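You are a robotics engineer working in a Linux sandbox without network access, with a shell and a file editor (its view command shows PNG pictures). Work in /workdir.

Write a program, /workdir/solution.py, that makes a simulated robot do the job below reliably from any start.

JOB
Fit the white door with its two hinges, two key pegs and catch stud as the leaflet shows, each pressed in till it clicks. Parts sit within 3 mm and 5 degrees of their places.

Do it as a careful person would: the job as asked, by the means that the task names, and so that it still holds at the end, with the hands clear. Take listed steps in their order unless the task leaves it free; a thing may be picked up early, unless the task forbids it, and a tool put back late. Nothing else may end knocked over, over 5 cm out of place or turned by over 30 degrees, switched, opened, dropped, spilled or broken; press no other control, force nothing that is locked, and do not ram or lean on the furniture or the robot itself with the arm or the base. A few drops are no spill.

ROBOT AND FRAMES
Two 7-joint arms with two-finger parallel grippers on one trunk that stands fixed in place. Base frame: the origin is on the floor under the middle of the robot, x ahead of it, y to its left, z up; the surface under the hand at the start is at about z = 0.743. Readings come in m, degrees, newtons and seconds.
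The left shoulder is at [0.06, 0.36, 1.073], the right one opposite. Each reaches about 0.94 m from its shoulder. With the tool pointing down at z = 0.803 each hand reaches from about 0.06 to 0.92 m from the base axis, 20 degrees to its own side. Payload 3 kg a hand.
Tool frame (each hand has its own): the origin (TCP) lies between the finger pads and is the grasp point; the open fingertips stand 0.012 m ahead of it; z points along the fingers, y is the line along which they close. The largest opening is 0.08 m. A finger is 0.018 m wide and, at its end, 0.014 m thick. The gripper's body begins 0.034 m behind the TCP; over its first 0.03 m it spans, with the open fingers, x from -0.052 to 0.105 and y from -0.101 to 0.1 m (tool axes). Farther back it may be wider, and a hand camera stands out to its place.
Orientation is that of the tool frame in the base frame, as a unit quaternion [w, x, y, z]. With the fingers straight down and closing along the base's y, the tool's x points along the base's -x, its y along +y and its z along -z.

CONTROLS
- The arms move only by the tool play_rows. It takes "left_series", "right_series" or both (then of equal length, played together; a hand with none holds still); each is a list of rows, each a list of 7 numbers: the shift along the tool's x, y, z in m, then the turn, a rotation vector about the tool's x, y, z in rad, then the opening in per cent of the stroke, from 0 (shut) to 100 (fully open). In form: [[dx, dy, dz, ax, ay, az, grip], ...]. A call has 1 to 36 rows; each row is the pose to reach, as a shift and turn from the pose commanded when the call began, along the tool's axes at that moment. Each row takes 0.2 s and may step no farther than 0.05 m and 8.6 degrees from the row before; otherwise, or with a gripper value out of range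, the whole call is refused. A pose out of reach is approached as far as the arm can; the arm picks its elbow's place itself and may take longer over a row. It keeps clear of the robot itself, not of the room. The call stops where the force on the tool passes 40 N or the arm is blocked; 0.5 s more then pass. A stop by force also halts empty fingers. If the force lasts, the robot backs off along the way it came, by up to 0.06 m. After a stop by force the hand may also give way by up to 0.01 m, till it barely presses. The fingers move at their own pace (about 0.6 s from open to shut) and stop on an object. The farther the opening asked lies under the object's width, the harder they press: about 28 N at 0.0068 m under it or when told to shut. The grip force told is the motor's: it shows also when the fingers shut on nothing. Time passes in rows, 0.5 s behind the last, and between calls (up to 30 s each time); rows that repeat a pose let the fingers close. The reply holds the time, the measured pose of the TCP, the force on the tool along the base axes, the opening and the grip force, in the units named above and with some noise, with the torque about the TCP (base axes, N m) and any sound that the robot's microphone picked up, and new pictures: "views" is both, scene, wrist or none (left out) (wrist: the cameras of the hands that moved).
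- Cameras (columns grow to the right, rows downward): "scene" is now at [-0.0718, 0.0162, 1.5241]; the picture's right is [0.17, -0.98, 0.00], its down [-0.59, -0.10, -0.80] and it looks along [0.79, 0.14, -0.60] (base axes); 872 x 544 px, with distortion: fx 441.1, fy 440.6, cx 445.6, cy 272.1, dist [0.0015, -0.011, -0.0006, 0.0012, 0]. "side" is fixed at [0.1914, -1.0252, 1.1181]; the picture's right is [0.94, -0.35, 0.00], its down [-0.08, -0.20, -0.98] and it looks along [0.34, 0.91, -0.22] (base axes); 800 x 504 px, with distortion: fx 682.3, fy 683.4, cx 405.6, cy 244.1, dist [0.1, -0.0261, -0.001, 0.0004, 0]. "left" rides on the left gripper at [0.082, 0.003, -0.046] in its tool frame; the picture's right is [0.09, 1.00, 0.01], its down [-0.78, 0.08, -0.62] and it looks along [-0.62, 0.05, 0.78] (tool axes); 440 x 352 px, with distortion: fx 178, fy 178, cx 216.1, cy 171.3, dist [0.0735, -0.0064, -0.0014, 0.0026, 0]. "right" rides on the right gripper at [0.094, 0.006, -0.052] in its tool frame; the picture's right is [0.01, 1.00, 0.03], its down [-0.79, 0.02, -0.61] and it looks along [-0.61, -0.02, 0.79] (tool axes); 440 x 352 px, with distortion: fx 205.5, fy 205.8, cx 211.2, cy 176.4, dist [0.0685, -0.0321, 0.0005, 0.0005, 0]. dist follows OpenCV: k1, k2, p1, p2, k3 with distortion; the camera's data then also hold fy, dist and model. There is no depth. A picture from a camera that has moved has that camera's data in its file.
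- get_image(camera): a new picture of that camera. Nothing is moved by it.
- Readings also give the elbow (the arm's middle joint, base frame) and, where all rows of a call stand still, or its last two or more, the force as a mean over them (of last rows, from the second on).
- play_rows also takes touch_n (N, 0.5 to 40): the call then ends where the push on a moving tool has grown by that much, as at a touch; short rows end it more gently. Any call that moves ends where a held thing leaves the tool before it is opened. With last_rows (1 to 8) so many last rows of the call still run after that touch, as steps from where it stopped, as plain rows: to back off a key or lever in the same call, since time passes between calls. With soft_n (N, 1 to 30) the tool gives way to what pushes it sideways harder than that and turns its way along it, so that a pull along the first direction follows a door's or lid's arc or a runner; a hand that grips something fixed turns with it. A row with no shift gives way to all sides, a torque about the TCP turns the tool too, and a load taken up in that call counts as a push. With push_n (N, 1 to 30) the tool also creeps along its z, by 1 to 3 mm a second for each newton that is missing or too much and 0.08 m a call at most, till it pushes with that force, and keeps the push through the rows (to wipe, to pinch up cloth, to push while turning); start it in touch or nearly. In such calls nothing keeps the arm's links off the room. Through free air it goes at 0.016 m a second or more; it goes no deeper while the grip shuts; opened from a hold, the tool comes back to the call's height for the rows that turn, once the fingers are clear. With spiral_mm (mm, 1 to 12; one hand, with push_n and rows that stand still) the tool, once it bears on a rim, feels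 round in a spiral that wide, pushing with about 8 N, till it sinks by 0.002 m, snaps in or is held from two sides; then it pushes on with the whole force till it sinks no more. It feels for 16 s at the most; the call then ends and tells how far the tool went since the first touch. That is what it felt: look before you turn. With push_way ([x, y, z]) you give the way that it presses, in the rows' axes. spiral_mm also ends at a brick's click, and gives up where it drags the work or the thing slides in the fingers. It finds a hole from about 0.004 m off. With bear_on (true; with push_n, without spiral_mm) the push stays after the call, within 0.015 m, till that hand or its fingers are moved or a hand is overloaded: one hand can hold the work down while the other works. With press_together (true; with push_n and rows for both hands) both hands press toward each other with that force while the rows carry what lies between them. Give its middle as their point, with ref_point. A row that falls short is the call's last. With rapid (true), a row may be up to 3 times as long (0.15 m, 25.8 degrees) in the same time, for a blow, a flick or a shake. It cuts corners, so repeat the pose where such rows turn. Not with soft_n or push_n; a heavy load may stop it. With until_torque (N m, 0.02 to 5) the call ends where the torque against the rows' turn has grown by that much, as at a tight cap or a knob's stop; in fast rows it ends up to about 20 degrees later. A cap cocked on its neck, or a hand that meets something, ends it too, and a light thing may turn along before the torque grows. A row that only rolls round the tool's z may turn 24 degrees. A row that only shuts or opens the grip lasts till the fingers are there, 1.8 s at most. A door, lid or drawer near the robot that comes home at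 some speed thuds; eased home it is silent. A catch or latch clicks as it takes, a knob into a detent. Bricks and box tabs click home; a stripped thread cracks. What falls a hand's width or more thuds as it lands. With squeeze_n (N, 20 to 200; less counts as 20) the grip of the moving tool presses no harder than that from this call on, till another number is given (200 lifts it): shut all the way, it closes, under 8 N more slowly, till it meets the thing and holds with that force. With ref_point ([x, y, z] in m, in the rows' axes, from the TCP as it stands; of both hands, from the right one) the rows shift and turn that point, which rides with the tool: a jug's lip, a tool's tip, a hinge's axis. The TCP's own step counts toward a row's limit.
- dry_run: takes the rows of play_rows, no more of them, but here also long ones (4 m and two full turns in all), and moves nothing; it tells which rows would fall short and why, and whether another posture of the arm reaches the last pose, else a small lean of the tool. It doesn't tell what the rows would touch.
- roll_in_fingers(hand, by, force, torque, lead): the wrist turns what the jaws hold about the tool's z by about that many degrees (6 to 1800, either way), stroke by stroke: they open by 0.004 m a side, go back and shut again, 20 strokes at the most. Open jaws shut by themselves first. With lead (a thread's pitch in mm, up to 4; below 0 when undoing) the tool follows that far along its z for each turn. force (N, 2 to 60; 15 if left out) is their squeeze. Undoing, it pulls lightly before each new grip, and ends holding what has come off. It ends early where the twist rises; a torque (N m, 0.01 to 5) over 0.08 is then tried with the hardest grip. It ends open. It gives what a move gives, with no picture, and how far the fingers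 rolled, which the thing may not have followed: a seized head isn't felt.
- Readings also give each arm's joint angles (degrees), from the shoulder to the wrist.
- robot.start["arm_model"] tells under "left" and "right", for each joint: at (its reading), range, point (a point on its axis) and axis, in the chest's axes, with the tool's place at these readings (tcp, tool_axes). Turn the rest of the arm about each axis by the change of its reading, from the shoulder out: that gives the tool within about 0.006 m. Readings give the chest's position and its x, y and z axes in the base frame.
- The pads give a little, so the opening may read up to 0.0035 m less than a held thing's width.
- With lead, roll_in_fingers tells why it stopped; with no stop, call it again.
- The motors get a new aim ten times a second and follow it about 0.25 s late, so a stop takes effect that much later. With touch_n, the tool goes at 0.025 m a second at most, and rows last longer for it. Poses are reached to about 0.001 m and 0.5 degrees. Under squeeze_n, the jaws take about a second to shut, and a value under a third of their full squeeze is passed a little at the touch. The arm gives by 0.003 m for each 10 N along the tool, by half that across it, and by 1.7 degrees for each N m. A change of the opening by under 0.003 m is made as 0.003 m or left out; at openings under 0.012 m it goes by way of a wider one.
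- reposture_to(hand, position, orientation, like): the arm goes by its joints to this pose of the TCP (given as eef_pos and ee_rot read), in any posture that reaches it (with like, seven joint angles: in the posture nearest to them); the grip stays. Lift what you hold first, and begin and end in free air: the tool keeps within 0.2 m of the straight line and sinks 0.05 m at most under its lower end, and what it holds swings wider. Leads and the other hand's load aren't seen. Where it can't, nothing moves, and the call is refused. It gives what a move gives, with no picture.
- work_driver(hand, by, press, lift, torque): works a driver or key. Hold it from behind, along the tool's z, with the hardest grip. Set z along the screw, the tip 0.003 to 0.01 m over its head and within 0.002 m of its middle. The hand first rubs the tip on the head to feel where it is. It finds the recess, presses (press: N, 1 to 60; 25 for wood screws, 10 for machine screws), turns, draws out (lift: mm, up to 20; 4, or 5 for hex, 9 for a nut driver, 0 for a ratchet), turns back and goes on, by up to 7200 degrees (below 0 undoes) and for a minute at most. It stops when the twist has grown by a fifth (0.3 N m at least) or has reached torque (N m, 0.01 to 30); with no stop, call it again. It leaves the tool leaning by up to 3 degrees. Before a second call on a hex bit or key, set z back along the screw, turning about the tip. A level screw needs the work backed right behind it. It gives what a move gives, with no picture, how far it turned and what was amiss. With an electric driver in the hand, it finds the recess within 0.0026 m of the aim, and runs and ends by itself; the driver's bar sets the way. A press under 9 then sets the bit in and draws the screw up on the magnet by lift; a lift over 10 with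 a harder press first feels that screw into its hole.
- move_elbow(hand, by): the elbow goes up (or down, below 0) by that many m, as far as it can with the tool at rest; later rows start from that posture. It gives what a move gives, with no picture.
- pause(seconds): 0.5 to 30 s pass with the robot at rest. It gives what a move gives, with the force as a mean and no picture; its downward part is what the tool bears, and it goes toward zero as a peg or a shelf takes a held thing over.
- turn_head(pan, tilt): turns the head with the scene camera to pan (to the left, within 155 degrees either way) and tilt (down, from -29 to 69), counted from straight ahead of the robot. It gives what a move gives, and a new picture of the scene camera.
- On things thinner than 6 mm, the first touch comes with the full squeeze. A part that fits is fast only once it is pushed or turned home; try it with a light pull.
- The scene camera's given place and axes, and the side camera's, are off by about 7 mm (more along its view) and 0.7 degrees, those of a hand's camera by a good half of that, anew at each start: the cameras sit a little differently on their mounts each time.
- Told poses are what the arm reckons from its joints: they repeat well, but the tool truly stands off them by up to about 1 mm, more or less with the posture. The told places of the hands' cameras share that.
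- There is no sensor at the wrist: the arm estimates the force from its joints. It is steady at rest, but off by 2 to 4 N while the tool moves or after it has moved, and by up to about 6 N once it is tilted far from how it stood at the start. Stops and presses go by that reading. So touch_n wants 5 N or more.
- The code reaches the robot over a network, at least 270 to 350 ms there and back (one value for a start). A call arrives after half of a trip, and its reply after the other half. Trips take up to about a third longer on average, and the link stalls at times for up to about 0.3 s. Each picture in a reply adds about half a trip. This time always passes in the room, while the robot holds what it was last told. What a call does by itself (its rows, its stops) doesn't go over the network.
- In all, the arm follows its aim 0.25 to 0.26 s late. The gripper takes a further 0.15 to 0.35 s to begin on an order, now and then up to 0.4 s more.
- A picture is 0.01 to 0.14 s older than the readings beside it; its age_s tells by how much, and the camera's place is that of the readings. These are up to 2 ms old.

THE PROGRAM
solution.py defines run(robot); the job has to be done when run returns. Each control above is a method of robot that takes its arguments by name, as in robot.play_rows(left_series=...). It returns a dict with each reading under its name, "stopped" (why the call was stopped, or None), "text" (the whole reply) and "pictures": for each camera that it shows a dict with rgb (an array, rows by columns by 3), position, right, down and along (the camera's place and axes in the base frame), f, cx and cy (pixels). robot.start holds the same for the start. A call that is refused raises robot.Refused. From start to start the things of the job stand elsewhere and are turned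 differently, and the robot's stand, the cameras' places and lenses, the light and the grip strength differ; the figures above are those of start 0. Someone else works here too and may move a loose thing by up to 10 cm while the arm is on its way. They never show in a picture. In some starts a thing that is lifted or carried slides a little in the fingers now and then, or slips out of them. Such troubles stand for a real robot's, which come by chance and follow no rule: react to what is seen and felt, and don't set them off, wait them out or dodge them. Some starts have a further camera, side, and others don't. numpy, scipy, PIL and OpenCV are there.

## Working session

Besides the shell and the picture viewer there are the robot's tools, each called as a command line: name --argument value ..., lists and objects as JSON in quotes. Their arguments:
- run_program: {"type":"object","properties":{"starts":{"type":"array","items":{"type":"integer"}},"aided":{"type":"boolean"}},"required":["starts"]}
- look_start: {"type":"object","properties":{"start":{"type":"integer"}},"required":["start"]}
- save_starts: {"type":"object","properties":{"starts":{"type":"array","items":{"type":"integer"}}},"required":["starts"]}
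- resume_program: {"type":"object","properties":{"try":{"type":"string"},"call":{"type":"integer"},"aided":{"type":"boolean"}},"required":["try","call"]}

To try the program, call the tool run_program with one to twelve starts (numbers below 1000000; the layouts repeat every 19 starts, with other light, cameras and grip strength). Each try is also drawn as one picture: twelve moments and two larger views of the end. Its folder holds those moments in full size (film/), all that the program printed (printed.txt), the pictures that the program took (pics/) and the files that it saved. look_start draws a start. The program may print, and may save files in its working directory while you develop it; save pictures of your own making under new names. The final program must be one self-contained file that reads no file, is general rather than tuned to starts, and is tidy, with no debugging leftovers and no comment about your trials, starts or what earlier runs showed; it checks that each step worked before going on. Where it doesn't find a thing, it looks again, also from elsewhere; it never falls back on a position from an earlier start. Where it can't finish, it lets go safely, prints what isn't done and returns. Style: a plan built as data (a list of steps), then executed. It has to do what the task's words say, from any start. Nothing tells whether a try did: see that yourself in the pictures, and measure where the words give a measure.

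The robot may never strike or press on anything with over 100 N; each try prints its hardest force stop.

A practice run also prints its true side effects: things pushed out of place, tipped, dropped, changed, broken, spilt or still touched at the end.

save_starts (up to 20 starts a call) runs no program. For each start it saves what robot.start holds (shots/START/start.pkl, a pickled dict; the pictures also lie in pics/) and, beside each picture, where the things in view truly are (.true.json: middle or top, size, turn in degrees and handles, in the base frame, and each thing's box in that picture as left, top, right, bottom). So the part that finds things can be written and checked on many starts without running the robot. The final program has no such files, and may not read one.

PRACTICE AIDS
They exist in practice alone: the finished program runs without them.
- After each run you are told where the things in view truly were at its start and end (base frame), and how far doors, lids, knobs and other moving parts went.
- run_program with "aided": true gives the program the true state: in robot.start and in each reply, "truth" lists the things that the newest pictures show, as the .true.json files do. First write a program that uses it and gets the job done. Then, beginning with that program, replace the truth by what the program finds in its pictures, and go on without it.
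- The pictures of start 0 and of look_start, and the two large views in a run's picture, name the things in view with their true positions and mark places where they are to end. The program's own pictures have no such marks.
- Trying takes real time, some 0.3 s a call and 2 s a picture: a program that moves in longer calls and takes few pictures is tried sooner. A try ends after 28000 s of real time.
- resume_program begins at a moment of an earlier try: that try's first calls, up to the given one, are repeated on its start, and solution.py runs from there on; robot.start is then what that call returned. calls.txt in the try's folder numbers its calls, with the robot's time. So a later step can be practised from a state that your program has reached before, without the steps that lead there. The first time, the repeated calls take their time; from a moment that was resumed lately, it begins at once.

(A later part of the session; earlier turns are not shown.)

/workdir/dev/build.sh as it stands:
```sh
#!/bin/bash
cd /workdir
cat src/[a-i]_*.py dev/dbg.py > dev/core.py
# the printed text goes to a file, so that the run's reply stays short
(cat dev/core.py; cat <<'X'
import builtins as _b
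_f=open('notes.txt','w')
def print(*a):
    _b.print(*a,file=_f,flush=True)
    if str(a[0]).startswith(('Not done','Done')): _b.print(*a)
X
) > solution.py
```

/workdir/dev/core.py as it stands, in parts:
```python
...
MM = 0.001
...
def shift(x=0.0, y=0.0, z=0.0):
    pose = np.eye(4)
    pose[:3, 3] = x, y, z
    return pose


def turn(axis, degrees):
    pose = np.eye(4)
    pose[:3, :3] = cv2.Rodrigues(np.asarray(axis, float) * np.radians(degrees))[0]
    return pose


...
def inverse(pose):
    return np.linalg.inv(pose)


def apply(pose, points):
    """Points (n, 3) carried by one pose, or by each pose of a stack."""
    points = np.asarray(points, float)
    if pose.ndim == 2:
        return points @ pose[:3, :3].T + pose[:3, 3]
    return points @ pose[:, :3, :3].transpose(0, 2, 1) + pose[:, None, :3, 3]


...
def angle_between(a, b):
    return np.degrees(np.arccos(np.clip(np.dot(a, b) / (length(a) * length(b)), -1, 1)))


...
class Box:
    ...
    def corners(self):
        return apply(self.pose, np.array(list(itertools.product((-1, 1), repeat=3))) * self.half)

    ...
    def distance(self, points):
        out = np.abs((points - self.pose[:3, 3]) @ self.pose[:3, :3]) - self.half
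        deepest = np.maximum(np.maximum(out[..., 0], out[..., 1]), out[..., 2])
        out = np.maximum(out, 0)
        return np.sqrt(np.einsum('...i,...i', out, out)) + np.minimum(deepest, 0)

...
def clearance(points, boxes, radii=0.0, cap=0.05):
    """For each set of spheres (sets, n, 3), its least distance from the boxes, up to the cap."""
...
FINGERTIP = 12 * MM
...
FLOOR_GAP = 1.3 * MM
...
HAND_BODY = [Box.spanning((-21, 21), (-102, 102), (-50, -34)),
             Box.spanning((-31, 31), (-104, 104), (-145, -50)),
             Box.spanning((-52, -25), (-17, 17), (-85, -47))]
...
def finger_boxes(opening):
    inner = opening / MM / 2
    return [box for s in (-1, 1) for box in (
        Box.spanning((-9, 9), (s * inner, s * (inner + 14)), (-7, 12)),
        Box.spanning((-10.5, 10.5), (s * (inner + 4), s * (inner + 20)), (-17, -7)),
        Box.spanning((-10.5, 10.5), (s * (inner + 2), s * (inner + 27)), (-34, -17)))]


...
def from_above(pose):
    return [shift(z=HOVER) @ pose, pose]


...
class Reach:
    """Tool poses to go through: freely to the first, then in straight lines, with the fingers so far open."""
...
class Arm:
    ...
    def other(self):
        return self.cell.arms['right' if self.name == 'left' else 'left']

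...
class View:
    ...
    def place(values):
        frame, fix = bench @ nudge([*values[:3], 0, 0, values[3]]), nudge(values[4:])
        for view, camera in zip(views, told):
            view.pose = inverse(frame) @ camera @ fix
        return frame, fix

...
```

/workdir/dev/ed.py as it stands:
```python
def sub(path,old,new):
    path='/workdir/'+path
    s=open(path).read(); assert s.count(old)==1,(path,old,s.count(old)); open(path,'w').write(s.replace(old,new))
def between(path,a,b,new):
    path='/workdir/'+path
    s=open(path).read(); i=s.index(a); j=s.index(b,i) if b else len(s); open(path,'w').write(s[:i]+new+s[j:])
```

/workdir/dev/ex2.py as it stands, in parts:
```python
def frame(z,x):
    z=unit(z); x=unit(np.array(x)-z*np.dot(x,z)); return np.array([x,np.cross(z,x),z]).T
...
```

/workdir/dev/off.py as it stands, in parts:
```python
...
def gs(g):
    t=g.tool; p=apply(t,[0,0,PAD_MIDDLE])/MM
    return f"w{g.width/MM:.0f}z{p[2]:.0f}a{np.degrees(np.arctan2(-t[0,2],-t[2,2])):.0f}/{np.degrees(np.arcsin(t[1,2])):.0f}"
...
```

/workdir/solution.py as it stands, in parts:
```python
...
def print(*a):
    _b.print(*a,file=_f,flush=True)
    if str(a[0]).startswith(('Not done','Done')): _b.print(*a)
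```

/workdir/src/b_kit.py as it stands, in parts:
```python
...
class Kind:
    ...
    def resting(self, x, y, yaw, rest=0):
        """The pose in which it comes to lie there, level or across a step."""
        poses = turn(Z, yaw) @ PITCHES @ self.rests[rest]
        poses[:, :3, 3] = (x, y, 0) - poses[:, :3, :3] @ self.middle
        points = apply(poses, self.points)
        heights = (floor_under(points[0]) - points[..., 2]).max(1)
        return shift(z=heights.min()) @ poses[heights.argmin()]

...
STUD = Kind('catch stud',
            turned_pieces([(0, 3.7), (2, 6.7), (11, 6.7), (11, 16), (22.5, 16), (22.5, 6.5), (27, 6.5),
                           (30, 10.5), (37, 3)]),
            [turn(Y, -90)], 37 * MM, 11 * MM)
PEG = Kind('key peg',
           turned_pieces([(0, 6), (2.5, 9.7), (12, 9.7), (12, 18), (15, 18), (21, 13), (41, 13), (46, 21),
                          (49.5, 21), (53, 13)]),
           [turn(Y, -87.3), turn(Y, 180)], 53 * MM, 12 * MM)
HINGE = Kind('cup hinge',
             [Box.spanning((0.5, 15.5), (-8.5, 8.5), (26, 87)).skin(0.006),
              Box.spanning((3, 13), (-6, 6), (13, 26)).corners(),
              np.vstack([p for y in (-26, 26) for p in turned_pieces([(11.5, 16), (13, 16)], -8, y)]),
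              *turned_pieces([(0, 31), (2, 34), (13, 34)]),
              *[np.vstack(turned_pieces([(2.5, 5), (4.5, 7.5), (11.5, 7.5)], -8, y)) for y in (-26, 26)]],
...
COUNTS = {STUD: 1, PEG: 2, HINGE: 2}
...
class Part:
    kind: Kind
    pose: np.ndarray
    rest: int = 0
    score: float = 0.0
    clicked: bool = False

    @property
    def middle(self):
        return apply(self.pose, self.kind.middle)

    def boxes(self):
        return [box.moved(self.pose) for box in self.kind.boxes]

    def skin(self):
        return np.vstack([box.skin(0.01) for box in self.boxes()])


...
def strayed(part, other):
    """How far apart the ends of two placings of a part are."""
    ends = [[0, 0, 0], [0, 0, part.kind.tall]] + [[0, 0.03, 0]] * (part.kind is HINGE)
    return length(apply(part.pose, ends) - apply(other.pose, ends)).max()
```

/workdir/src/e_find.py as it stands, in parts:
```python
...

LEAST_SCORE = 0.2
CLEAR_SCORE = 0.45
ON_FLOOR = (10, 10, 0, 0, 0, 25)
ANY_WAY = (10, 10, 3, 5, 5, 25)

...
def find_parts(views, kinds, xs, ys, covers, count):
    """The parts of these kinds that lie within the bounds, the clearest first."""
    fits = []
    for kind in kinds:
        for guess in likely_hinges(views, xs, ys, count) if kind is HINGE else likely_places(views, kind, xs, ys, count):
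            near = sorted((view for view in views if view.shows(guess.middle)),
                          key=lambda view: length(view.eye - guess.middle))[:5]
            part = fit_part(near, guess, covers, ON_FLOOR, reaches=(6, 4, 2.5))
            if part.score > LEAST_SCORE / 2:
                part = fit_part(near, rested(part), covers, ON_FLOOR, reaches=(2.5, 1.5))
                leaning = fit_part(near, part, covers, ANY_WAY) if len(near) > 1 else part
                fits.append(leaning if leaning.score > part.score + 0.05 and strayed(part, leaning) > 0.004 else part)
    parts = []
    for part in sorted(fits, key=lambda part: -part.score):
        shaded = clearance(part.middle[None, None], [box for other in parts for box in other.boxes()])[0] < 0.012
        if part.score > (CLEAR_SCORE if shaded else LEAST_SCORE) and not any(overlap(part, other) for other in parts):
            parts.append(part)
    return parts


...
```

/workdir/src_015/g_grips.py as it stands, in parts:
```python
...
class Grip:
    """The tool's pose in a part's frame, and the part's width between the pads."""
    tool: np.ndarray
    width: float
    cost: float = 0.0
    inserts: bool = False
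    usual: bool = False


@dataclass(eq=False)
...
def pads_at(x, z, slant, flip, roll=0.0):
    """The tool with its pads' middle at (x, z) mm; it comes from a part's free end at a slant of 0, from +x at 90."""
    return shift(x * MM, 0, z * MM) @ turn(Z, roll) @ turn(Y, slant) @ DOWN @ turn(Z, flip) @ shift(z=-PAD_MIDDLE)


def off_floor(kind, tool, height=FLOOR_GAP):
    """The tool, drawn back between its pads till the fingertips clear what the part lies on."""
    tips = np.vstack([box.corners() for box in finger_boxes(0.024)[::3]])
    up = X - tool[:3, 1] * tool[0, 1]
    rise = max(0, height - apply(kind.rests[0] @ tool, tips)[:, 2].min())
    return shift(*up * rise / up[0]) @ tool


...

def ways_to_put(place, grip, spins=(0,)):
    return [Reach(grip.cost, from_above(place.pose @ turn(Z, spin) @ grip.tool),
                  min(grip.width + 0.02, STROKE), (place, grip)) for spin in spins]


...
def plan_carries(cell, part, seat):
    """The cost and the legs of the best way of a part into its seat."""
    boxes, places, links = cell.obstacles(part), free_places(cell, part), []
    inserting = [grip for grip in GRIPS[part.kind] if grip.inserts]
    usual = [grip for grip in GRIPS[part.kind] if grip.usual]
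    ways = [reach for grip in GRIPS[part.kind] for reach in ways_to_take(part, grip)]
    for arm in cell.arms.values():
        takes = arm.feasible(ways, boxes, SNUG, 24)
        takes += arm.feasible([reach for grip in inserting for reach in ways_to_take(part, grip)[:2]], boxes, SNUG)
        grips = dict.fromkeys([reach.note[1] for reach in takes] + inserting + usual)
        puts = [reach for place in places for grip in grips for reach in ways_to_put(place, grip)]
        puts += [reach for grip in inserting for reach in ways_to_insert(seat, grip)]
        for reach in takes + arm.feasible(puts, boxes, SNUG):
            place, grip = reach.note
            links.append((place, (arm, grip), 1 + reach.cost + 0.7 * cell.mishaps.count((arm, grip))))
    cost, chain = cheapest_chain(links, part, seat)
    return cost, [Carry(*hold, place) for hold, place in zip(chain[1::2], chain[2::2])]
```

```bash
cd /workdir; for k in stud peg; do for t in look hover held; do echo -n "$k $t: "; cat runs/01[25]_start*/notes.txt | grep -E " $t . $k" | sed -E 's/.*\)([0-9.-]+) d.*/\1/' | sort -n | tr '\n' ' '; echo; done; done; grep -hE "entered|rim|spiral|push|inserted| top " runs/015_start{1,2,15}/notes.txt | cut -c1-190; cat dev/sv.py
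```

```text
stud look: 0.03 0.48 0.57 0.60 0.62 0.62 0.62 0.64 0.64 0.66 0.67 0.67 0.70 0.71 0.71 0.72 0.73 0.74 0.75 0.80 
stud hover: 0.07 0.16 0.17 0.17 0.21 0.48 0.51 0.53 0.58 0.59 0.59 0.59 0.59 0.59 0.60 0.60 0.60 0.62 0.62 0.62 0.63 0.64 0.65 0.67 0.71 0.72 0.76 0.77 0.77 0.79 0.81 0.81 0.81 
stud held: 0.06 0.27 0.31 0.32 0.34 0.34 0.34 0.34 0.35 0.37 0.37 0.37 0.37 0.38 0.39 0.40 0.40 0.42 0.48 0.50 0.51 0.51 0.52 0.53 0.53 0.53 0.53 0.55 0.56 0.56 0.56 0.56 0.56 0.56 0.57 0.57 0.57 0.58 0.59 0.60 0.61 0.62 0.63 0.63 0.64 0.65 0.67 0.67 0.67 0.68 0.74   81 held r stud0(-21,-350,174) d[-0. -0. -0.] r[ 0. -0.  0.] true[-0.3 -0.3 -0.8] dtilt -0 w 0.0056 
peg look: 0.66 0.67 0.67 0.68 0.70 0.71 0.72 0.74 0.74 0.76 0.76 0.77 0.77 0.78 0.78 0.79 0.79 0.79 0.79 0.80 0.81 0.82 0.82 0.82 0.82 0.82 0.83 0.83 0.84 0.84 0.85 0.88 
peg hover: 0.67 0.68 0.68 0.69 0.69 0.70 0.70 0.70 0.73 0.73 0.73 0.73 0.73 0.74 0.74 0.75 0.75 0.75 0.75 0.75 0.75 0.75 0.76 0.76 0.76 0.76 0.76 0.76 0.77 0.77 0.77 0.77 0.77 0.78 0.78 0.78 0.78 0.78 0.79 0.79 0.81 0.82 0.83 0.84 0.84 0.85 0.85 0.86 0.86 0.86 0.88 0.90 0.93 
peg held: 0.19 0.27 0.30 0.31 0.33 0.33 0.33 0.34 0.34 0.35 0.35 0.35 0.35 0.36 0.36 0.37 0.37 0.38 0.38 0.39 0.39 0.40 0.40 0.40 0.40 0.42 0.43 0.43 0.43 0.43 0.44 0.44 0.46 0.48 0.50 0.50 0.51 0.51 0.52 0.52 0.53 0.53 0.54 0.55 0.57 0.57 0.58 0.59 0.60 0.60 0.61 0.61 0.62 0.62 0.63 0.63 0.63 0.64 0.64 0.64 0.64 0.64 0.64 0.64 0.65 0.65 0.65 0.66 0.66 0.66 0.66 0.66 0.66 0.66 0.66 0.66 0.66 0.67 0.67 0.67 0.67 0.67 0.67 0.68 0.68 0.68 0.68 0.69 0.69 0.70 0.70 0.71 0.71 0.72 0.72 0.73 0.73 0.79  190 held r peg0(-86,-323,117) d[0. 0. 0.] r[ 0.  0. -0.] true[ 0.1  0.3 -0.1] dtilt 1 w 0.0193  193 held r peg0(-100,-120,-0) d[-0. -0.  0.] r[-0.  0.  0.] true[-0.7 -0.4  0.2] dtilt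 -0 w 0.0193 
 117 entered l [-0.3 -0.4  0.2] 0.005843 F [-2. -2.  3.] w 0.0144 
 117 inserted l [-0.3 -0.4  0.2] 0.005843 F [-2. -2.  3.] w 0.0144 
 126 top l [ 1.1 -0.5  1.4] F [-1. -0.  0.] w 0.0 stopped in row 16 (left hand): touch
 127 push l 12 F [ 0.  1. 13.] w 0.0 heard: snap
 127 top l [-0.   0.  -0.2] F [ 0.  1. 13.] w 0.0 heard: snap
 170 entered r [-0.3 -0.2  9.6] 0.002385 F [-0.  0. -0.] w 0.012 stopped in row 7 (right hand): touch
 171 rim r [-0.8 -0.5  4.9] 0.007085 F [2. 3. 8.] w 0.012 
 172 push r 12 F [ 1.  2. 12.] w 0.012 
 173 push r 18 F [ 5.  5. 16.] w 0.012 heard: snap
 173 inserted r [-0.6 -0.7 -0.3] 0.01229 F [ 5.  5. 16.] w 0.012 heard: snap
 220 entered l [-0.6 -0.1  7. ] 0.005043 F [-1. -0.  1.] w 0.012 stopped in row 12 (left hand): touch
 221 push l 12 F [-1.  0. 13.] w 0.012 
 222 push l 18 F [ 1. -1. 15.] w 0.012 
 223 push l 24 F [ 1. -1. 25.] w 0.012 heard: snap
 223 inserted l [-1.3 -0.1 -0.6] 0.01264 F [ 1. -1. 25.] w 0.012 heard: snap
 300 entered r [ 0.   0.3 11.7] -0.0002129 F [1. 0. 0.] w 0.018 stopped in row 9 (right hand): touch
 301 rim r [-0.5  0.2 11.7] -0.0002129 F [-1.  2.  9.] w 0.018 
 302 spiral r [-2.9 -1.2  2.1] 0.009387 F [ 1. -0.  1.] w 0.018 the right tool went since the first touch: [-0.0027, -0.001, -0.0095] | stopped in row 10 (right hand): it sank and bears agai
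 303 push r 12 F [-1. -0. 11.] w 0.018 
 304 push r 18 F [-2. -0. 19.] w 0.018 heard: snap
 304 inserted r [-3.2 -0.9  0.8] 0.01069 F [-2. -0. 19.] w 0.018 heard: snap
 382 entered l [ 0.7 -0.4  2.7] 0.008794 F [-2. -1.  3.] w 0.018 stopped in row 16 (left hand): touch
 383 push l 12 F [-0. -1. 11.] w 0.018 
 384 push l 18 F [ 1.  0. 18.] w 0.018 
 385 push l 24 F [ 2. -1. 23.] w 0.018 heard: snap
 385 inserted l [-0.6  0.2  1.4] 0.01009 F [ 2. -1. 23.] w 0.018 heard: snap
 113 entered r [-0.5  0.1  0.7] 0.005293 F [ 3. -2.  0.] w 0.0146 
 113 inserted r [-0.5  0.1  0.7] 0.005293 F [ 3. -2.  0.] w 0.0146 
 122 top r [0.3 0.9 1.5] F [ 3. -1. -0.] w 0.0 stopped in row 17 (right hand): touch
 123 push r 12 F [ 2. -1. 12.] w 0.0 
 124 push r 18 F [ 2. -1. 18.] w 0.0 
 125 push r 24 F [ 3. -0. 24.] w 0.0 heard: snap
 125 top r [0.1 0.5 0.1] F [ 3. -0. 24.] w 0.0 heard: snap
 167 entered r [ 0.2 -0.2  7.1] 0.004893 F [ 4. -2. -1.] w 0.0122 stopped in row 13 (right hand): touch
 168 push r 12 F [ 5. -1. 11.] w 0.0122 
 169 push r 18 F [ 8.  2. 16.] w 0.0122 heard: snap
 169 inserted r [-0.7 -0.5 -0.4] 0.01239 F [ 8.  2. 16.] w 0.0122 heard: snap
 218 entered l [-0.2 -0.7  7.6] 0.004437 F [-0. -1.  2.] w 0.0122 stopped in row 11 (left hand): touch
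 219 push l 12 F [ 3. -2. 11.] w 0.0122 
 220 push l 18 F [ 5. -4. 13.] w 0.0122 heard: snap
 220 inserted l [-0.9 -0.7 -0.4] 0.01244 F [ 5. -4. 13.] w 0.0122 heard: snap
 295 entered l [-0.5 -0.1  9.9] 0.001588 F [-0. -1. -1.] w 0.018 stopped in row 7 (left hand): touch
 296 rim l [-1.6  0.7  2.7] 0.008788 F [ 3. -5.  8.] w 0.018 
 297 push l 12 F [ 3. -5. 11.] w 0.018 
 298 push l 18 F [ 2. -3. 17.] w 0.018 
 299 push l 24 F [ 6. -5. 22.] w 0.018 heard: snap
 299 inserted l [-1.7  0.1  1.3] 0.01019 F [ 6. -5. 22.] w 0.018 heard: snap
 385 entered l [-0.6  0.   8.7] 0.002839 F [ 0. -1. -0.] w 0.018 stopped in row 10 (left hand): touch
 386 rim l [-1.4  0.1  1.4] 0.01014 F [ 3. -2.  8.] w 0.018 
 387 push l 12 F [ 2. -2. 12.] w 0.018 
 388 push l 18 F [ 2. -1. 17.] w 0.018 
 389 push l 24 F [ 6. -3. 22.] w 0.018 heard: snap
 389 inserted l [-1.1 -0.7  0.5] 0.01104 F [ 6. -3. 22.] w 0.018 heard: snap
 111 entered r [-0.2 -0.5 -0.4] 0.006412 F [1. 2. 1.] w 0.0144 
 111 inserted r [-0.2 -0.5 -0.4] 0.006412 F [1. 2. 1.] w 0.0144 
 120 top r [0.8 0.4 1.4] F [-0.  2.  2.] w 0.0 stopped in row 17 (right hand): touch
 121 push r 12 F [ 1.  1. 11.] w 0.0 
 122 push r 18 F [ 1.  1. 18.] w 0.0 heard: snap
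 122 top r [0.7 0.3 0.1] F [ 1.  1. 18.] w 0.0 heard: snap
 165 entered r [ 0.6 -0.2 11.7] 0.0003117 F [ 0.  1. -0.] w 0.0117 stopped in row 9 (right hand): touch
 166 rim r [ 0.3 -0.5 11.6] 0.0004117 F [-2.  3. 10.] w 0.0117 
 167 spiral r [-2.9 -2.   4. ] 0.008012 F [0. 1. 2.] w 0.012 the right tool went since the first touch: [-0.0035, -0.0008, -0.0076] | stopped in row 10 (right hand): it sank and bears again,
 168 push r 12 F [-2.  2. 12.] w 0.012 
 169 push r 18 F [-2.  1. 20.] w 0.012 
 170 push r 24 F [ 1.  4. 24.] w 0.012 heard: snap
 170 inserted r [-3.2 -2.5 -0.3] 0.01231 F [ 1.  4. 24.] w 0.012 heard: snap
 227 entered l [-0.6  0.   6.6] 0.005384 F [1. 0. 1.] w 0.012 stopped in row 13 (left hand): touch
 228 push l 12 F [ 0.  0. 12.] w 0.012 
 229 push l 18 F [ 2. -1. 14.] w 0.012 heard: snap
 229 inserted l [-1.1  0.1  0.5] 0.01148 F [ 2. -1. 14.] w 0.012 heard: snap
 318 entered r [-0.1  0.4  2.9] 0.008614 F [-1.  2.  1.] w 0.018 stopped in row 16 (right hand): touch
 319 push r 12 F [-2.  2. 11.] w 0.018 
 320 push r 18 F [-3.  0. 18.] w 0.018 heard: snap
 320 inserted r [-0.6  0.2  1.7] 0.009814 F [-3.  0. 18.] w 0.018 heard: snap
 447 entered l [ 0.4 -0.1  1.9] 0.009635 F [-3. -0.  1.] w 0.018 stopped in row 19 (left hand): touch
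 448 push l 12 F [-0. -1. 12.] w 0.018 
 449 push l 18 F [ 0. -0. 18.] w 0.018 
 450 push l 24 F [ 0. -0. 24.] w 0.018 heard: snap
 450 inserted l [ 0.1 -0.1  0.3] 0.01123 F [ 0. -0. 24.] w 0.018 heard: snap
from logs import *
import sys
K={k.name:k for k in COUNTS}
def surveys(run):
    for f in sorted(glob.glob(f'/workdir/runs/{run}/sv.pkl')):
        last=None
        for n,d in enumerate(pickle.load(open(f,'rb'))):
            key=sorted(tuple(np.round(t['centre'],2)) for t in d['truth'] if t['name'] in K)
            if key==last: continue
            last=key
            vs=[]
            for pic,pose,sc,w in d['views']:
                v=View(pic,pose,[Box(*b) for b in sc]); v.white=w; vs.append(v)
            fitted=[Part(K[n_],p) for n_,p in d['fitted']]
            tr=[(K[t['name']],apply(inverse(d['bench']),t['centre']),t['tilt']) for t in d['truth'] if t['name'] in K]
            tr=[t for t in tr if not any(length(t[1]-p.middle)<0.006 for p in fitted)]
            tr=[t for i,t in enumerate(tr) if not any(length(t[1]-u[1])<0.004 for u in tr[:i])]
            yield f.split('/')[-2],n,vs,fitted,tr
if __name__=='__main__':
    ims=[]
    for run,n,vs,fitted,tr in surveys('012_start[0135]'):
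        on=[t for t in tr if t[0] is HINGE and abs(t[1][1])<0.2]
        if not on: continue
        print(run,n,[((t[1]/MM).round(),t[2]) for t in on])
        for t in on[:1]:
            for v in sorted(vs,key=lambda v:length(v.eye-t[1]))[:2]:
                read_cues(v,v.white,[]); c=v.project(t[1]); r=55; M=np.array([[2,0,2*(r-c[0])],[0,2,2*(r-c[1])]])
                cu=(np.stack([v.cues[k] for k in(STUD,HINGE,PEG)],-1)*v.known[...,None]*255+(1-v.known[...,None])*80).astype(np.uint8)
                ims+=[cv2.warpAffine(np.ascontiguousarray(x),M,(4*r,4*r),flags=cv2.INTER_CUBIC) for x in (v.picture['rgb'][...,::-1],cu)]
    montage(ims[:32],8)
```

```bash
cd /workdir/dev; cat > /tmp/e1.py <<'EOF'
from ed import *
# ---- perception
sub('src/e_find.py','''LEAST_SCORE = 0.2
CLEAR_SCORE = 0.45
''','''LEAST_SCORE = 0.2
FAIR_SCORE = 0.37
CLEAR_SCORE = 0.45
''')
sub('src/e_find.py','''                fits.append(leaning if leaning.score > part.score + 0.05 and strayed(part, leaning) > 0.004 else part)
''','''                fits += [part] + [replace(leaning, score=leaning.score - 0.07)] * (strayed(part, leaning) > 0.004)
''')
sub('src/b_kit.py','''    clicked: bool = False
''','''    risk: float = 0.0
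    clicked: bool = False
''')
# ---- grips
between('src/g_grips.py','def off_floor','def ways_to_put','''def off_floor(kind, tool, height=FLOOR_GAP, rest=0):
    """The tool, drawn back between its pads till the fingertips clear what the part lies on."""
    tips = np.vstack([box.corners() for box in finger_boxes(0.024)[::3]])
    up = X - tool[:3, 1] * tool[0, 1]
    rise = max(0, height - apply(kind.rests[rest] @ tool, tips)[:, 2].min())
    return shift(*up * rise / up[0] * np.sign(kind.rests[rest][2, 0])) @ tool


def grips_across(kind, x, z, width, slants, rolls, cost, usual, rest=0):
    """Grips across a lying part at (x, z) mm, as far as the pads get a good hold there."""
    grips = []
    for flip, slant, roll, high in itertools.product((0, 180), slants, rolls, (0,) if kind is HINGE else (0, 3.5)):
        tool = pads_at(x, z, slant * np.sign(kind.rests[rest][2, 0]), flip, roll)
        tool = off_floor(kind, tool, FLOOR_GAP + high * MM, rest)
        tipped = angle_between((kind.rests[rest] @ tool)[:3, 2], -Z)
        if apply(inverse(tool), [x * MM, 0, z * MM])[2] < FINGERTIP - 0.002 and (tipped > 25 or not high):
            grips.append(Grip(tool, width * MM, cost + tipped / 200 + abs(roll) / 15 + high / 5,
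                              usual=slant in usual and not roll and not high, squares=kind is not STUD and not cost))
    return grips


def round_grips(kind, firm, slants, others):
    """Grips on a turned part: across it at the given (station, width, cost), or from end to end."""
    grips = [Grip(off_floor(kind, pads_at(0, firm[0], slant, flip)), firm[1] * MM, max(0, slant - 40) / 100, True)
             for flip in (0, 180) for slant in slants]
    for z, width, cost in others:
        grips += grips_across(kind, 0, z, width, (45, 53, 62, 75, 90, 105, 118, 127, 135), (-18, -10, 0, 10, 18),
                              cost, () if cost else (75, 90, 105))
    for flip, swing, aside in itertools.product((0, 180), range(-45, 46, 15), (-4, 0, 4)):
        tool = shift(0, aside * MM) @ pads_at(0, kind.tall / MM / 2, 90, flip + 90, swing)
        grips.append(Grip(off_floor(kind, tool), kind.tall, 1.0 + abs(swing) / 200 + abs(aside) / 15))
    return grips


def hinge_grips():
    """Grips on the arm or a dowel of a lying hinge, and from above on the arm of one that stands."""
    grips = [grip for z, usual in ((42, ()), (57, (72, 102)), (72, (57, 72, 87))) for rest in (0, 2)
             for grip in grips_across(HINGE, 8, z, 17, range(57, 148, 15), (0,), 0, usual, rest)]
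    for flip, side, swing in itertools.product((90, 270), (-1, 1), (0, 15, 28)):
        tool = shift(-8 * MM, 27 * MM * side, 7 * MM) @ turn(Y, 12) @ pads_at(0, 0, 90, flip, swing * side)
        grips.append(Grip(off_floor(HINGE, tool), 13 * MM, 1.8 + swing / 200))
    for flip, slant, (roll, width) in itertools.product((0, 180), (-40, -28, -15, 0, 15, 28, 40), ((0, 17), (90, 15))):
        grips.append(Grip(pads_at(8, 64, slant, flip, roll), width * MM, abs(slant) / 100 + roll / 450, True))
    return grips


GRIPS = {STUD: round_grips(STUD, (20, 16), (30, 40, 50, 60), [(17, 16, 0), (33, 10.5, 1.0), (1, 6.7, 0.6)]),
         PEG: round_grips(PEG, (29.5, 13), (30, 40, 50), [(31, 13, 0), (49, 21, 0.6), (10, 18, 0.6), (1, 9.7, 0.6)]),
         HINGE: hinge_grips()}


def free_places(cell, part):
    """Where the part may be set down to be gripped anew; the door's sunk panels keep it from rolling off."""
    kind = part.kind
    lying = 2 if part.rest == 2 else 0
    spots = [(0, y, yaw, lying, 0) for y in (-0.089, 0.089) for yaw in range(0, 360, 45)]
    if kind is HINGE:
        spots += [(x, y, yaw, 1, 0) for x in (-0.035, 0.02) for y in (-0.095, 0.095) for yaw in range(0, 360, 30)]
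        spots += [(x, 0.32, yaw, lying, 0) for x in (-0.08, 0.02) for yaw in range(0, 360, 45)]
    else:
        spots += [(-0.035, y, yaw, lying, 0) for y in (-0.089, 0.089) for yaw in (-45, -20, 0, 20, 45)]
        spots += [(-0.1, y, yaw, lying, 2 if kind is STUD else 0.5) for y in (-0.12, -0.06, 0.06, 0.12)
                  for yaw in (-20, 0, 20)]
    others = [box for other in cell.loose + cell.fitted if other is not part for box in other.boxes()]
    places = [Part(kind, kind.resting(x, y, yaw, rest), rest, risk=risk) for x, y, yaw, rest, risk in spots]
    return [place for place in places if clearance(place.skin()[None], others)[0] > 0.02]


def girth(points):
    """How far apart the pads are when the fingers just touch these points, given in the tool's frame."""
    _, y, z = points[(np.abs(points[:, 0]) < 0.0095) & (points[:, 2] < FINGERTIP + MM)].T
    return 2 * np.max(np.abs(y) - np.select([z < -0.017, z < -0.007], [0.002, 0.004]), initial=0)


def ways_to_take(part, grip):
    """Reaches for the grip, also cramped ones and ones askew, after which the closing fingers turn the part."""
    tool, points, reaches = part.pose @ grip.tool, apply(part.pose, part.kind.points), []
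    if tool[2, 2] > 0.1:
        return []
    for skew in (0, -12, 12, -25, 25, -38, 38) if grip.squares else (0,) if part.kind is STUD and grip.inserts else (0, -12, 12):
        pose = shift(*tool[:3, 3]) @ turn(Z, skew) @ shift(*-tool[:3, 3]) @ tool
        local = apply(inverse(pose), points)
        width = grip.width + 0.03 * abs(np.tan(np.radians(skew)))
        if HAND_BODY[0].distance(local).min() > 0.003 and girth(local) < width + 0.006:
            reaches += [Reach(2 * grip.cost + cost + abs(skew) / 9, from_above(pose),
                              max(width, girth(local)) + 2 * play, (part, grip))
                        for play, cost in ((0.007, 0), (0.0035, 0.8), (0.002, 2.2))]
    return reaches


''')
sub('src/g_grips.py','return [Reach(grip.cost, from_above(place.pose','return [Reach(grip.cost + place.risk, from_above(place.pose')
sub('src/g_grips.py','''    usual: bool = False
''','''    usual: bool = False
    squares: bool = False
''')
sub('src/g_grips.py','0.7 * cell.mishaps','1.5 * cell.mishaps')
EOF
PYTHONPATH=. python /tmp/e1.py; sed -i 's/\bSEEN\b/FAIR_SCORE/' ../src/h_skills.py; ./build.sh; cat > /tmp/g.py <<'EOF'
from off import *
for k in COUNTS:
    print(k.name,len(GRIPS[k]))
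    seen=set()
    for g in GRIPS[k]:
        w=girth(apply(inverse(g.tool),k.points))
        if (abs(w-g.width)>0.002 or g.inserts) and gs(g).replace('/-','/') not in seen: seen.add(gs(g).replace('/-','/')); print('  ',gs(g),'I'*g.inserts,round(w/MM,1),end=';')
    print()
EOF
PYTHONPATH=. python /tmp/g.py
```

```text
Traceback (most recent call last):
  File "/tmp/g.py", line 1, in <module>
    from off import *
  File "/workdir/dev/off.py", line 1, in <module>
    from core import *
  File "/workdir/dev/core.py", line 11, in <module>
    import cv2
ModuleNotFoundError: No module named 'cv2'
```

```bash
cd /workdir/dev; echo $PYTHONPATH; PYTHONPATH=.:$PYTHONPATH python /tmp/g.py
```

```text
catch stud 128
   w16z20a30/0 I 16.0;   w16z20a40/0 I 16.0;   w16z20a50/0 I 16.0;   w16z20a60/0 I 16.0;   w10z33a45/0  15.2;   w10z33a53/0  15.2;   w10z33a62/0  16.0;   w10z33a75/0  16.0;   w10z33a127/0  12.9;   w10z33a135/0  12.9;   w7z1a45/0  12.9;   w7z1a53/0  12.9;   w7z1a62/0  12.9;   w7z1a75/0  9.4;   w7z1a105/0  16.0;   w7z1a118/0  16.0;   w7z1a127/0  15.2;   w7z1a135/0  15.2;
key peg 242
   w13z30a30/0 I 13.0;   w13z30a40/0 I 13.0;   w13z30a50/0 I 13.0;   w13z31a45/7  9.4;   w13z31a45/0  10.5;   w13z31a53/8  9.4;   w13z31a53/0  10.5;   w13z31a90/10  0.0;   w13z31a90/0  0.0;   w13z31a127/8  9.4;   w13z31a127/0  10.5;   w13z31a135/7  9.4;   w13z31a135/0  10.5;   w10z1a45/0  14.6;   w10z1a53/0  14.6;   w10z1a62/0  14.6;   w10z1a105/0  17.1;   w10z1a118/0  18.0;   w10z1a127/0  17.1;   w10z1a135/0  17.1;
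cup hinge 124
   w17z42a-132/0  52.9;   w17z42a-147/0  64.0;   w17z57a-147/0  52.9;   w13z7a102/0  15.1;   w13z6a102/15  15.1;   w13z6a102/28  15.1;   w17z64a-40/0 I 17.0;   w15z64a-0/40 I 15.0;   w17z64a-28/0 I 17.0;   w15z64a-0/28 I 15.0;   w17z64a-15/0 I 17.0;   w15z64a-0/15 I 15.0;   w17z64a-0/0 I 17.0;   w15z64a-0/0 I 15.0;   w17z64a15/0 I 17.0;   w15z64a0/-15 I 15.0;   w17z64a28/0 I 17.0;   w15z64a0/-28 I 15.0;   w17z64a40/0 I 17.0;   w15z64a0/-40 I 15.0;
```

```bash
cd /workdir/dev; cat > /tmp/e1.py <<'EOF'
from ed import *
between('src/g_grips.py','def girth','def ways_to_take','')
between('src/g_grips.py','def grips_across','def round_grips','''def girth(points):
    """How far apart the pads are when the fingers just touch these points, given in the tool's frame."""
    _, y, z = points[(np.abs(points[:, 0]) < 0.0095) & (points[:, 2] < FINGERTIP + 0.5 * MM)].T
    return 2 * np.max(np.abs(y) - np.select([z < -0.017, z < -0.007], [0.002, 0.004]), initial=0)


def grips_across(kind, x, z, width, slants, rolls, cost, usual, rest=0):
    """Grips across a lying part at (x, z) mm, as far as the pads get a good hold there and on nothing thicker."""
    grips, outward = [], np.sign(z * MM - kind.tall / 2)
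    for flip, slant, roll, high in itertools.product((0, 180), slants, rolls, (0,) if kind is HINGE else (0, 3.5)):
        for aside in (0, 2, 4):
            tool = pads_at(x, z + outward * aside, slant * np.sign(kind.rests[rest][2, 0]), flip, roll)
            tool = off_floor(kind, tool, FLOOR_GAP + high * MM, rest)
            tipped = angle_between((kind.rests[rest] @ tool)[:3, 2], -Z)
            if (apply(inverse(tool), [x * MM, 0, z * MM])[2] < FINGERTIP - 0.002 and (tipped > 25 or not high)
                    and girth(apply(inverse(tool), kind.points)) < (width + 1) * MM):
                grips.append(Grip(tool, width * MM, cost + tipped / 200 + abs(roll) / 15 + high / 5 + aside / 20,
                                  usual=slant in usual and not roll and not high, squares=kind is not STUD and not cost))
                break
    return grips


''')
EOF
PYTHONPATH=. python /tmp/e1.py; ./build.sh; PYTHONPATH=.:$PYTHONPATH python /tmp/g.py; (python off.py 0 1 2 3 4 5 6 7 8 9 > o1.txt &  python off.py 10 11 12 13 14 15 16 17 18 > o2.txt; wait); cat o1.txt o2.txt | cut -c1-170
```

```text
catch stud 168
   w16z20a30/0 I 16.0;   w16z20a40/0 I 16.0;   w16z20a50/0 I 16.0;   w16z20a60/0 I 16.0;   w10z37a118/9  7.6;   w10z37a127/8  4.9;
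key peg 318
   w13z30a30/0 I 13.0;   w13z30a40/0 I 13.0;   w13z30a50/0 I 13.0;   w13z31a45/7  6.1;   w13z31a45/0  7.6;   w13z31a53/8  9.4;   w13z31a53/0  10.5;   w13z31a90/10  0.0;   w13z31a90/0  0.0;   w13z31a127/8  9.4;   w13z31a127/0  10.5;   w13z35a136/13  7.6;   w13z31a135/7  6.1;   w13z35a135/7  9.4;   w13z31a135/0  7.6;   w18z6a44/13  10.6;   w18z6a45/7  12.9;   w10z-3a44/13  0.0;   w10z-3a45/7  0.0;
cup hinge 120
   w13z7a102/0  15.1;   w13z6a102/15  15.1;   w13z6a102/28  15.1;   w17z64a-40/0 I 17.0;   w15z64a-0/40 I 15.0;   w17z64a-28/0 I 17.0;   w15z64a-0/28 I 15.0;   w17z64a-15/0 I 17.0;   w15z64a-0/15 I 15.0;   w17z64a-0/0 I 17.0;   w15z64a-0/0 I 15.0;   w17z64a15/0 I 17.0;   w15z64a0/-15 I 15.0;   w17z64a28/0 I 17.0;   w15z64a0/-28 I 15.0;   w17z64a40/0 I 17.0;   w15z64a0/-40 I 15.0;
0 stud 2s [4.4] r:w16z20a50/0
0  peg 6s [5.3 7.1] r:w13z31a90/0->(-100,-120,r0,-0) l:w13z30a30/0
0  peg 2s [2.9] l:w13z30a50/0
0 inge 11s [5.8 7.9] l:w17z72a87/0->(-35,95,r1,90) l:w17z64a-40/0
0 inge 6s [7.1] l:w17z42a117/0->(0,89,r0,-90) l:w17z72a72/0->(-35,-95,r1,180) l:w17z64a-0/0
1 stud 2s [3.6] r:w16z20a60/0
1  peg 5s [8.5 5.2] r:w13z31a90/0->(-35,-89,r0,-20) r:w13z30a50/0
1  peg 3s [8.6] r:w10z1a75/0->(-100,-120,r0,-0) l:w13z30a30/0
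1 inge 11s [6.6 4.9] r:w17z72a87/0->(-35,95,r1,180) r:w17z64a-0/0
1 inge 5s [7.2] l:w17z72a102/0->(0,89,r0,-90) l:w17z72a72/0->(-35,95,r1,90) l:w17z64a-28/0
2 stud 1s [3.6] r:w16z20a60/0
2  peg 5s [6.3 7.6] r:w13z31a75/0->(-100,-60,r0,-0) r:w13z30a30/0
2  peg 2s [7.7] r:w13z31a118/0->(-100,-120,r0,-0) l:w13z30a30/0
2 inge 8s [5.6 6.9] l:w17z72a87/0->(-35,95,r1,90) l:w17z64a-28/0
2 inge 4s [6.3] l:w17z42a102/0->(0,89,r0,-90) l:w17z72a72/0->(-35,-95,r1,180) l:w17z64a-0/0
3 stud 1s [3.6] r:w16z20a60/0
3  peg 4s [7.1 5.3] r:w13z31a75/0->(-35,89,r0,20) r:w13z30a50/0
3  peg 2s [7.1] r:w10z1a90/0->(-100,-120,r0,-0) l:w13z30a30/0
3 inge 11s [5.6 5.1] l:w17z72a87/0->(-35,95,r1,90) r:w17z64a-15/0
3 inge 5s [5.1] l:w17z72a87/0->(-35,95,r1,90) l:w17z64a-15/0
4 stud 2s [5.7] r:w16z17a90/0->(-35,-89,r0,-0) r:w16z20a60/0
4  peg 4s [5.3 7.1] l:w13z31a90/0->(-100,-120,r0,-0) l:w13z30a30/0
4  peg 2s [7.5] l:w13z31a53/0->(-100,-120,r0,-0) r:w13z30a30/0
4 inge 10s [6.9 5.6] l:w17z72a87/0->(-35,-95,r1,180) l:w17z64a-28/0
4 inge 6s [6.5] l:w17z57a102/0->(0,89,r0,-90) l:w17z72a72/0->(-35,-95,r1,180) l:w17z64a-0/0
5 stud 3s [3.1] r:w16z20a40/0
5  peg 5s [6.1 5.3] r:w13z31a90/0->(-100,-120,r0,-0) r:w13z30a30/0
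5  peg 3s [6.1] r:w13z31a90/0->(-100,-120,r0,-0) r:w13z30a30/0
5 inge 12s [ 5.5 10.1] l:w17z72a87/0->(-35,95,r1,90) r:w17z64a-28/0
5 inge 7s [10.] l:w17z42a132/0->(-80,320,r0,-135) l:w17z72a87/0->(20,95,r1,90) l:w17z64a-15/0
6 stud 3s [4.9] r:w16z17a90/0->(-35,-89,r0,-0) r:w16z20a60/0
6  peg 4s [5.3 5.3] r:w13z31a90/0->(-100,-120,r0,-0) r:w13z30a30/0
6  peg 2s [5.3] r:w13z31a90/0->(-100,-120,r0,-0) r:w13z30a30/0
6 inge 12s [6.  5.3] l:w17z72a87/0->(-35,-95,r1,-150) r:w17z64a-15/0
6 inge 6s [6.3] l:w17z72a57/0->(-35,95,r1,90) l:w17z64a-28/0
7 stud 3s [4.1] r:w16z20a60/0
7  peg 5s [7.4 5.2] r:w13z31a90/0->(-35,-89,r0,-20) l:w13z30a50/0
7  peg 2s [7.4] r:w13z31a53/0->(-35,89,r0,20) r:w13z30a50/0
7 inge 11s [5.1 6.8] l:w17z72a87/0->(-35,95,r1,90) r:w17z64a-15/0
7 inge 6s [7.1] l:w17z42a102/0->(0,89,r0,-90) l:w17z72a72/0->(-35,95,r1,90) l:w17z64a-28/0
8 stud 3s [4.] r:w16z20a50/0
8  peg 5s [5.3 7.1] r:w13z31a90/0->(-35,-89,r0,-20) l:w13z30a50/0
8  peg 3s [7.1] r:w10z1a90/0->(-100,-120,r0,-0) l:w13z30a30/0
8 inge 11s [5.3 6.6] l:w17z72a87/0->(-35,-95,r1,-150) r:w17z64a-15/0
8 inge 6s [6.9] l:w17z42a102/0->(0,89,r0,-90) l:w17z72a72/0->(-35,95,r1,90) l:w17z64a-28/0
9 stud 3s [7.2] r:w7z-1a75/0->(-35,89,r0,-0) l:w16z20a60/0
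9  peg 4s [5.4 6.2] r:w13z31a90/0->(-35,-89,r0,-20) r:w13z30a50/0
9  peg 2s [6.4] r:w13z31a105/0->(-100,-120,r0,-0) l:w13z30a30/0
9 inge 9s [6.9 inf] l:w17z42a102/0->(-80,320,r0,45) r:w17z72a72/0->(-35,-95,r1,-60) r:w17z64a-0/0
9 inge 5s [14.3] l:w13z6a102/-28->(-80,320,r0,180) l:w17z72a87/0->(-35,-95,r1,180) r:w17z64a-40/0
10 stud 2s [2.4] l:w16z20a40/0
10  peg 5s [13.4  7.1] r:w21z49a90/0->(-100,-120,r0,-0) l:w13z30a30/0
10  peg 2s [13.4] r:w13z31a45/0->(-100,-120,r0,-0) r:w13z30a30/0
10 inge 11s [5.4 7.1] l:w17z72a87/0->(-35,95,r1,90) l:w17z64a-28/0
10 inge 6s [6.5] l:w17z42a102/0->(0,89,r0,-90) l:w17z72a72/0->(-35,-95,r1,180) l:w17z64a-0/0
11 stud 2s [3.6] r:w16z20a60/0
11  peg 5s [7.1 9.3] r:w21z49a90/0->(-100,-120,r0,-0) l:w13z30a30/0
11  peg 2s [9.3] r:w53z26a90/0->(-100,-120,r0,20) l:w13z30a30/0
11 inge 10s [ 5.4 13.3] l:w17z72a87/0->(-35,-95,r1,-150) r:w17z64a-15/0
11 inge 5s [13.2] l:w13z6a102/15->(-80,320,r0,-135) l:w17z72a87/0->(-35,95,r1,90) l:w17z64a-15/0
12 stud 2s [3.4] l:w16z20a40/0
12  peg 4s [5.3 8.2] r:w13z31a90/0->(-100,-120,r0,-0) r:w13z30a30/0
12  peg 2s [8.2] r:w13z31a105/10->(-100,-120,r0,-0) r:w13z30a30/0
12 inge 8s [5.5 5.7] l:w17z72a87/0->(-35,-95,r1,180) l:w17z64a-15/0
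12 inge 4s [5.3] l:w17z72a87/0->(-35,-95,r1,180) l:w17z64a-0/0
13 stud 2s [8.6] r:w10z33a105/0->(-35,-89,r0,-0) l:w16z20a60/0
13  peg 3s [5.6 5.3] r:w13z31a75/0->(-35,89,r0,20) l:w13z30a50/0
13  peg 1s [4.1] r:w13z30a40/0
13 inge 10s [5.1 6.6] l:w17z72a87/0->(-35,95,r1,90) r:w17z64a-15/0
13 inge 6s [6.8] l:w17z42a102/0->(0,89,r0,-90) l:w17z72a72/0->(-35,95,r1,90) l:w17z64a-15/0
14 stud 2s [3.4] r:w16z20a40/0
14  peg 4s [6.6 7.3] r:w13z31a62/0->(-35,-89,r0,-20) l:w13z30a50/0
14  peg 2s [7.3] r:w21z49a75/0->(-100,-120,r0,-0) l:w13z30a30/0
14 inge 9s [ 7.6 10.7] l:w17z72a87/0->(-35,95,r1,90) r:w17z64a-40/0
14 inge 5s [7.4] l:w17z42a117/0->(0,89,r0,-90) l:w17z72a72/0->(-35,95,r1,90) l:w17z64a-28/0
15 stud 2s [4.3] r:w16z20a50/0
15  peg 5s [inf 5.4] r:w13z31a75/0->(-35,89,r0,20) l:w13z30a50/0
15  peg 3s [inf] 
15 inge 13s [4.8 9.8] l:w17z72a87/0->(-35,95,r1,90) r:w17z64a-0/0
15 inge 6s [10.] l:w17z42a132/0->(-80,320,r0,-0) l:w17z72a87/0->(-35,95,r1,90) l:w17z64a-28/0
16 stud 2s [10.6] r:w37z18a90/-30->(-35,-89,r0,45) r:w16z20a60/0
16  peg 4s [5.3 5.3] l:w13z31a90/0->(-100,-120,r0,-0) l:w13z30a30/0
16  peg 2s [5.4] r:w13z31a90/0->(-100,-120,r0,-0) r:w13z30a30/0
16 inge 10s [7.1 7.1] l:w17z42a102/0->(0,89,r0,-90) l:w17z72a72/0->(-35,-95,r1,-150) l:w17z64a-28/0
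16 inge 5s [6.5] l:w17z42a102/0->(0,89,r0,-90) l:w17z72a72/0->(-35,-95,r1,180) l:w17z64a-0/0
17 stud 2s [5.7] l:w16z17a90/0->(-35,-89,r0,-0) r:w16z20a60/0
17  peg 5s [5.3 5.3] l:w13z31a90/0->(-100,-120,r0,-0) l:w13z30a30/0
17  peg 3s [5.3] r:w13z31a90/0->(-100,-120,r0,-0) r:w13z30a30/0
17 inge 11s [5.1 5.2] l:w17z72a87/0->(20,95,r1,90) l:w17z64a-15/0
17 inge 6s [4.9] l:w17z72a87/0->(-35,95,r1,90) l:w17z64a-0/0
18 stud 2s [3.6] r:w16z20a60/0
18  peg 4s [6.9 5.3] l:w13z31a90/0->(-100,-120,r0,-0) l:w13z30a30/0
18  peg 2s [6.9] r:w13z31a62/0->(-100,-120,r0,-0) r:w13z30a30/0
18 inge 11s [5.9 5.4] l:w17z72a87/0->(-35,95,r1,90) l:w17z64a-15/0
18 inge 6s [5.6] l:w17z72a87/0->(-35,95,r1,90) l:w17z64a-0/0
```

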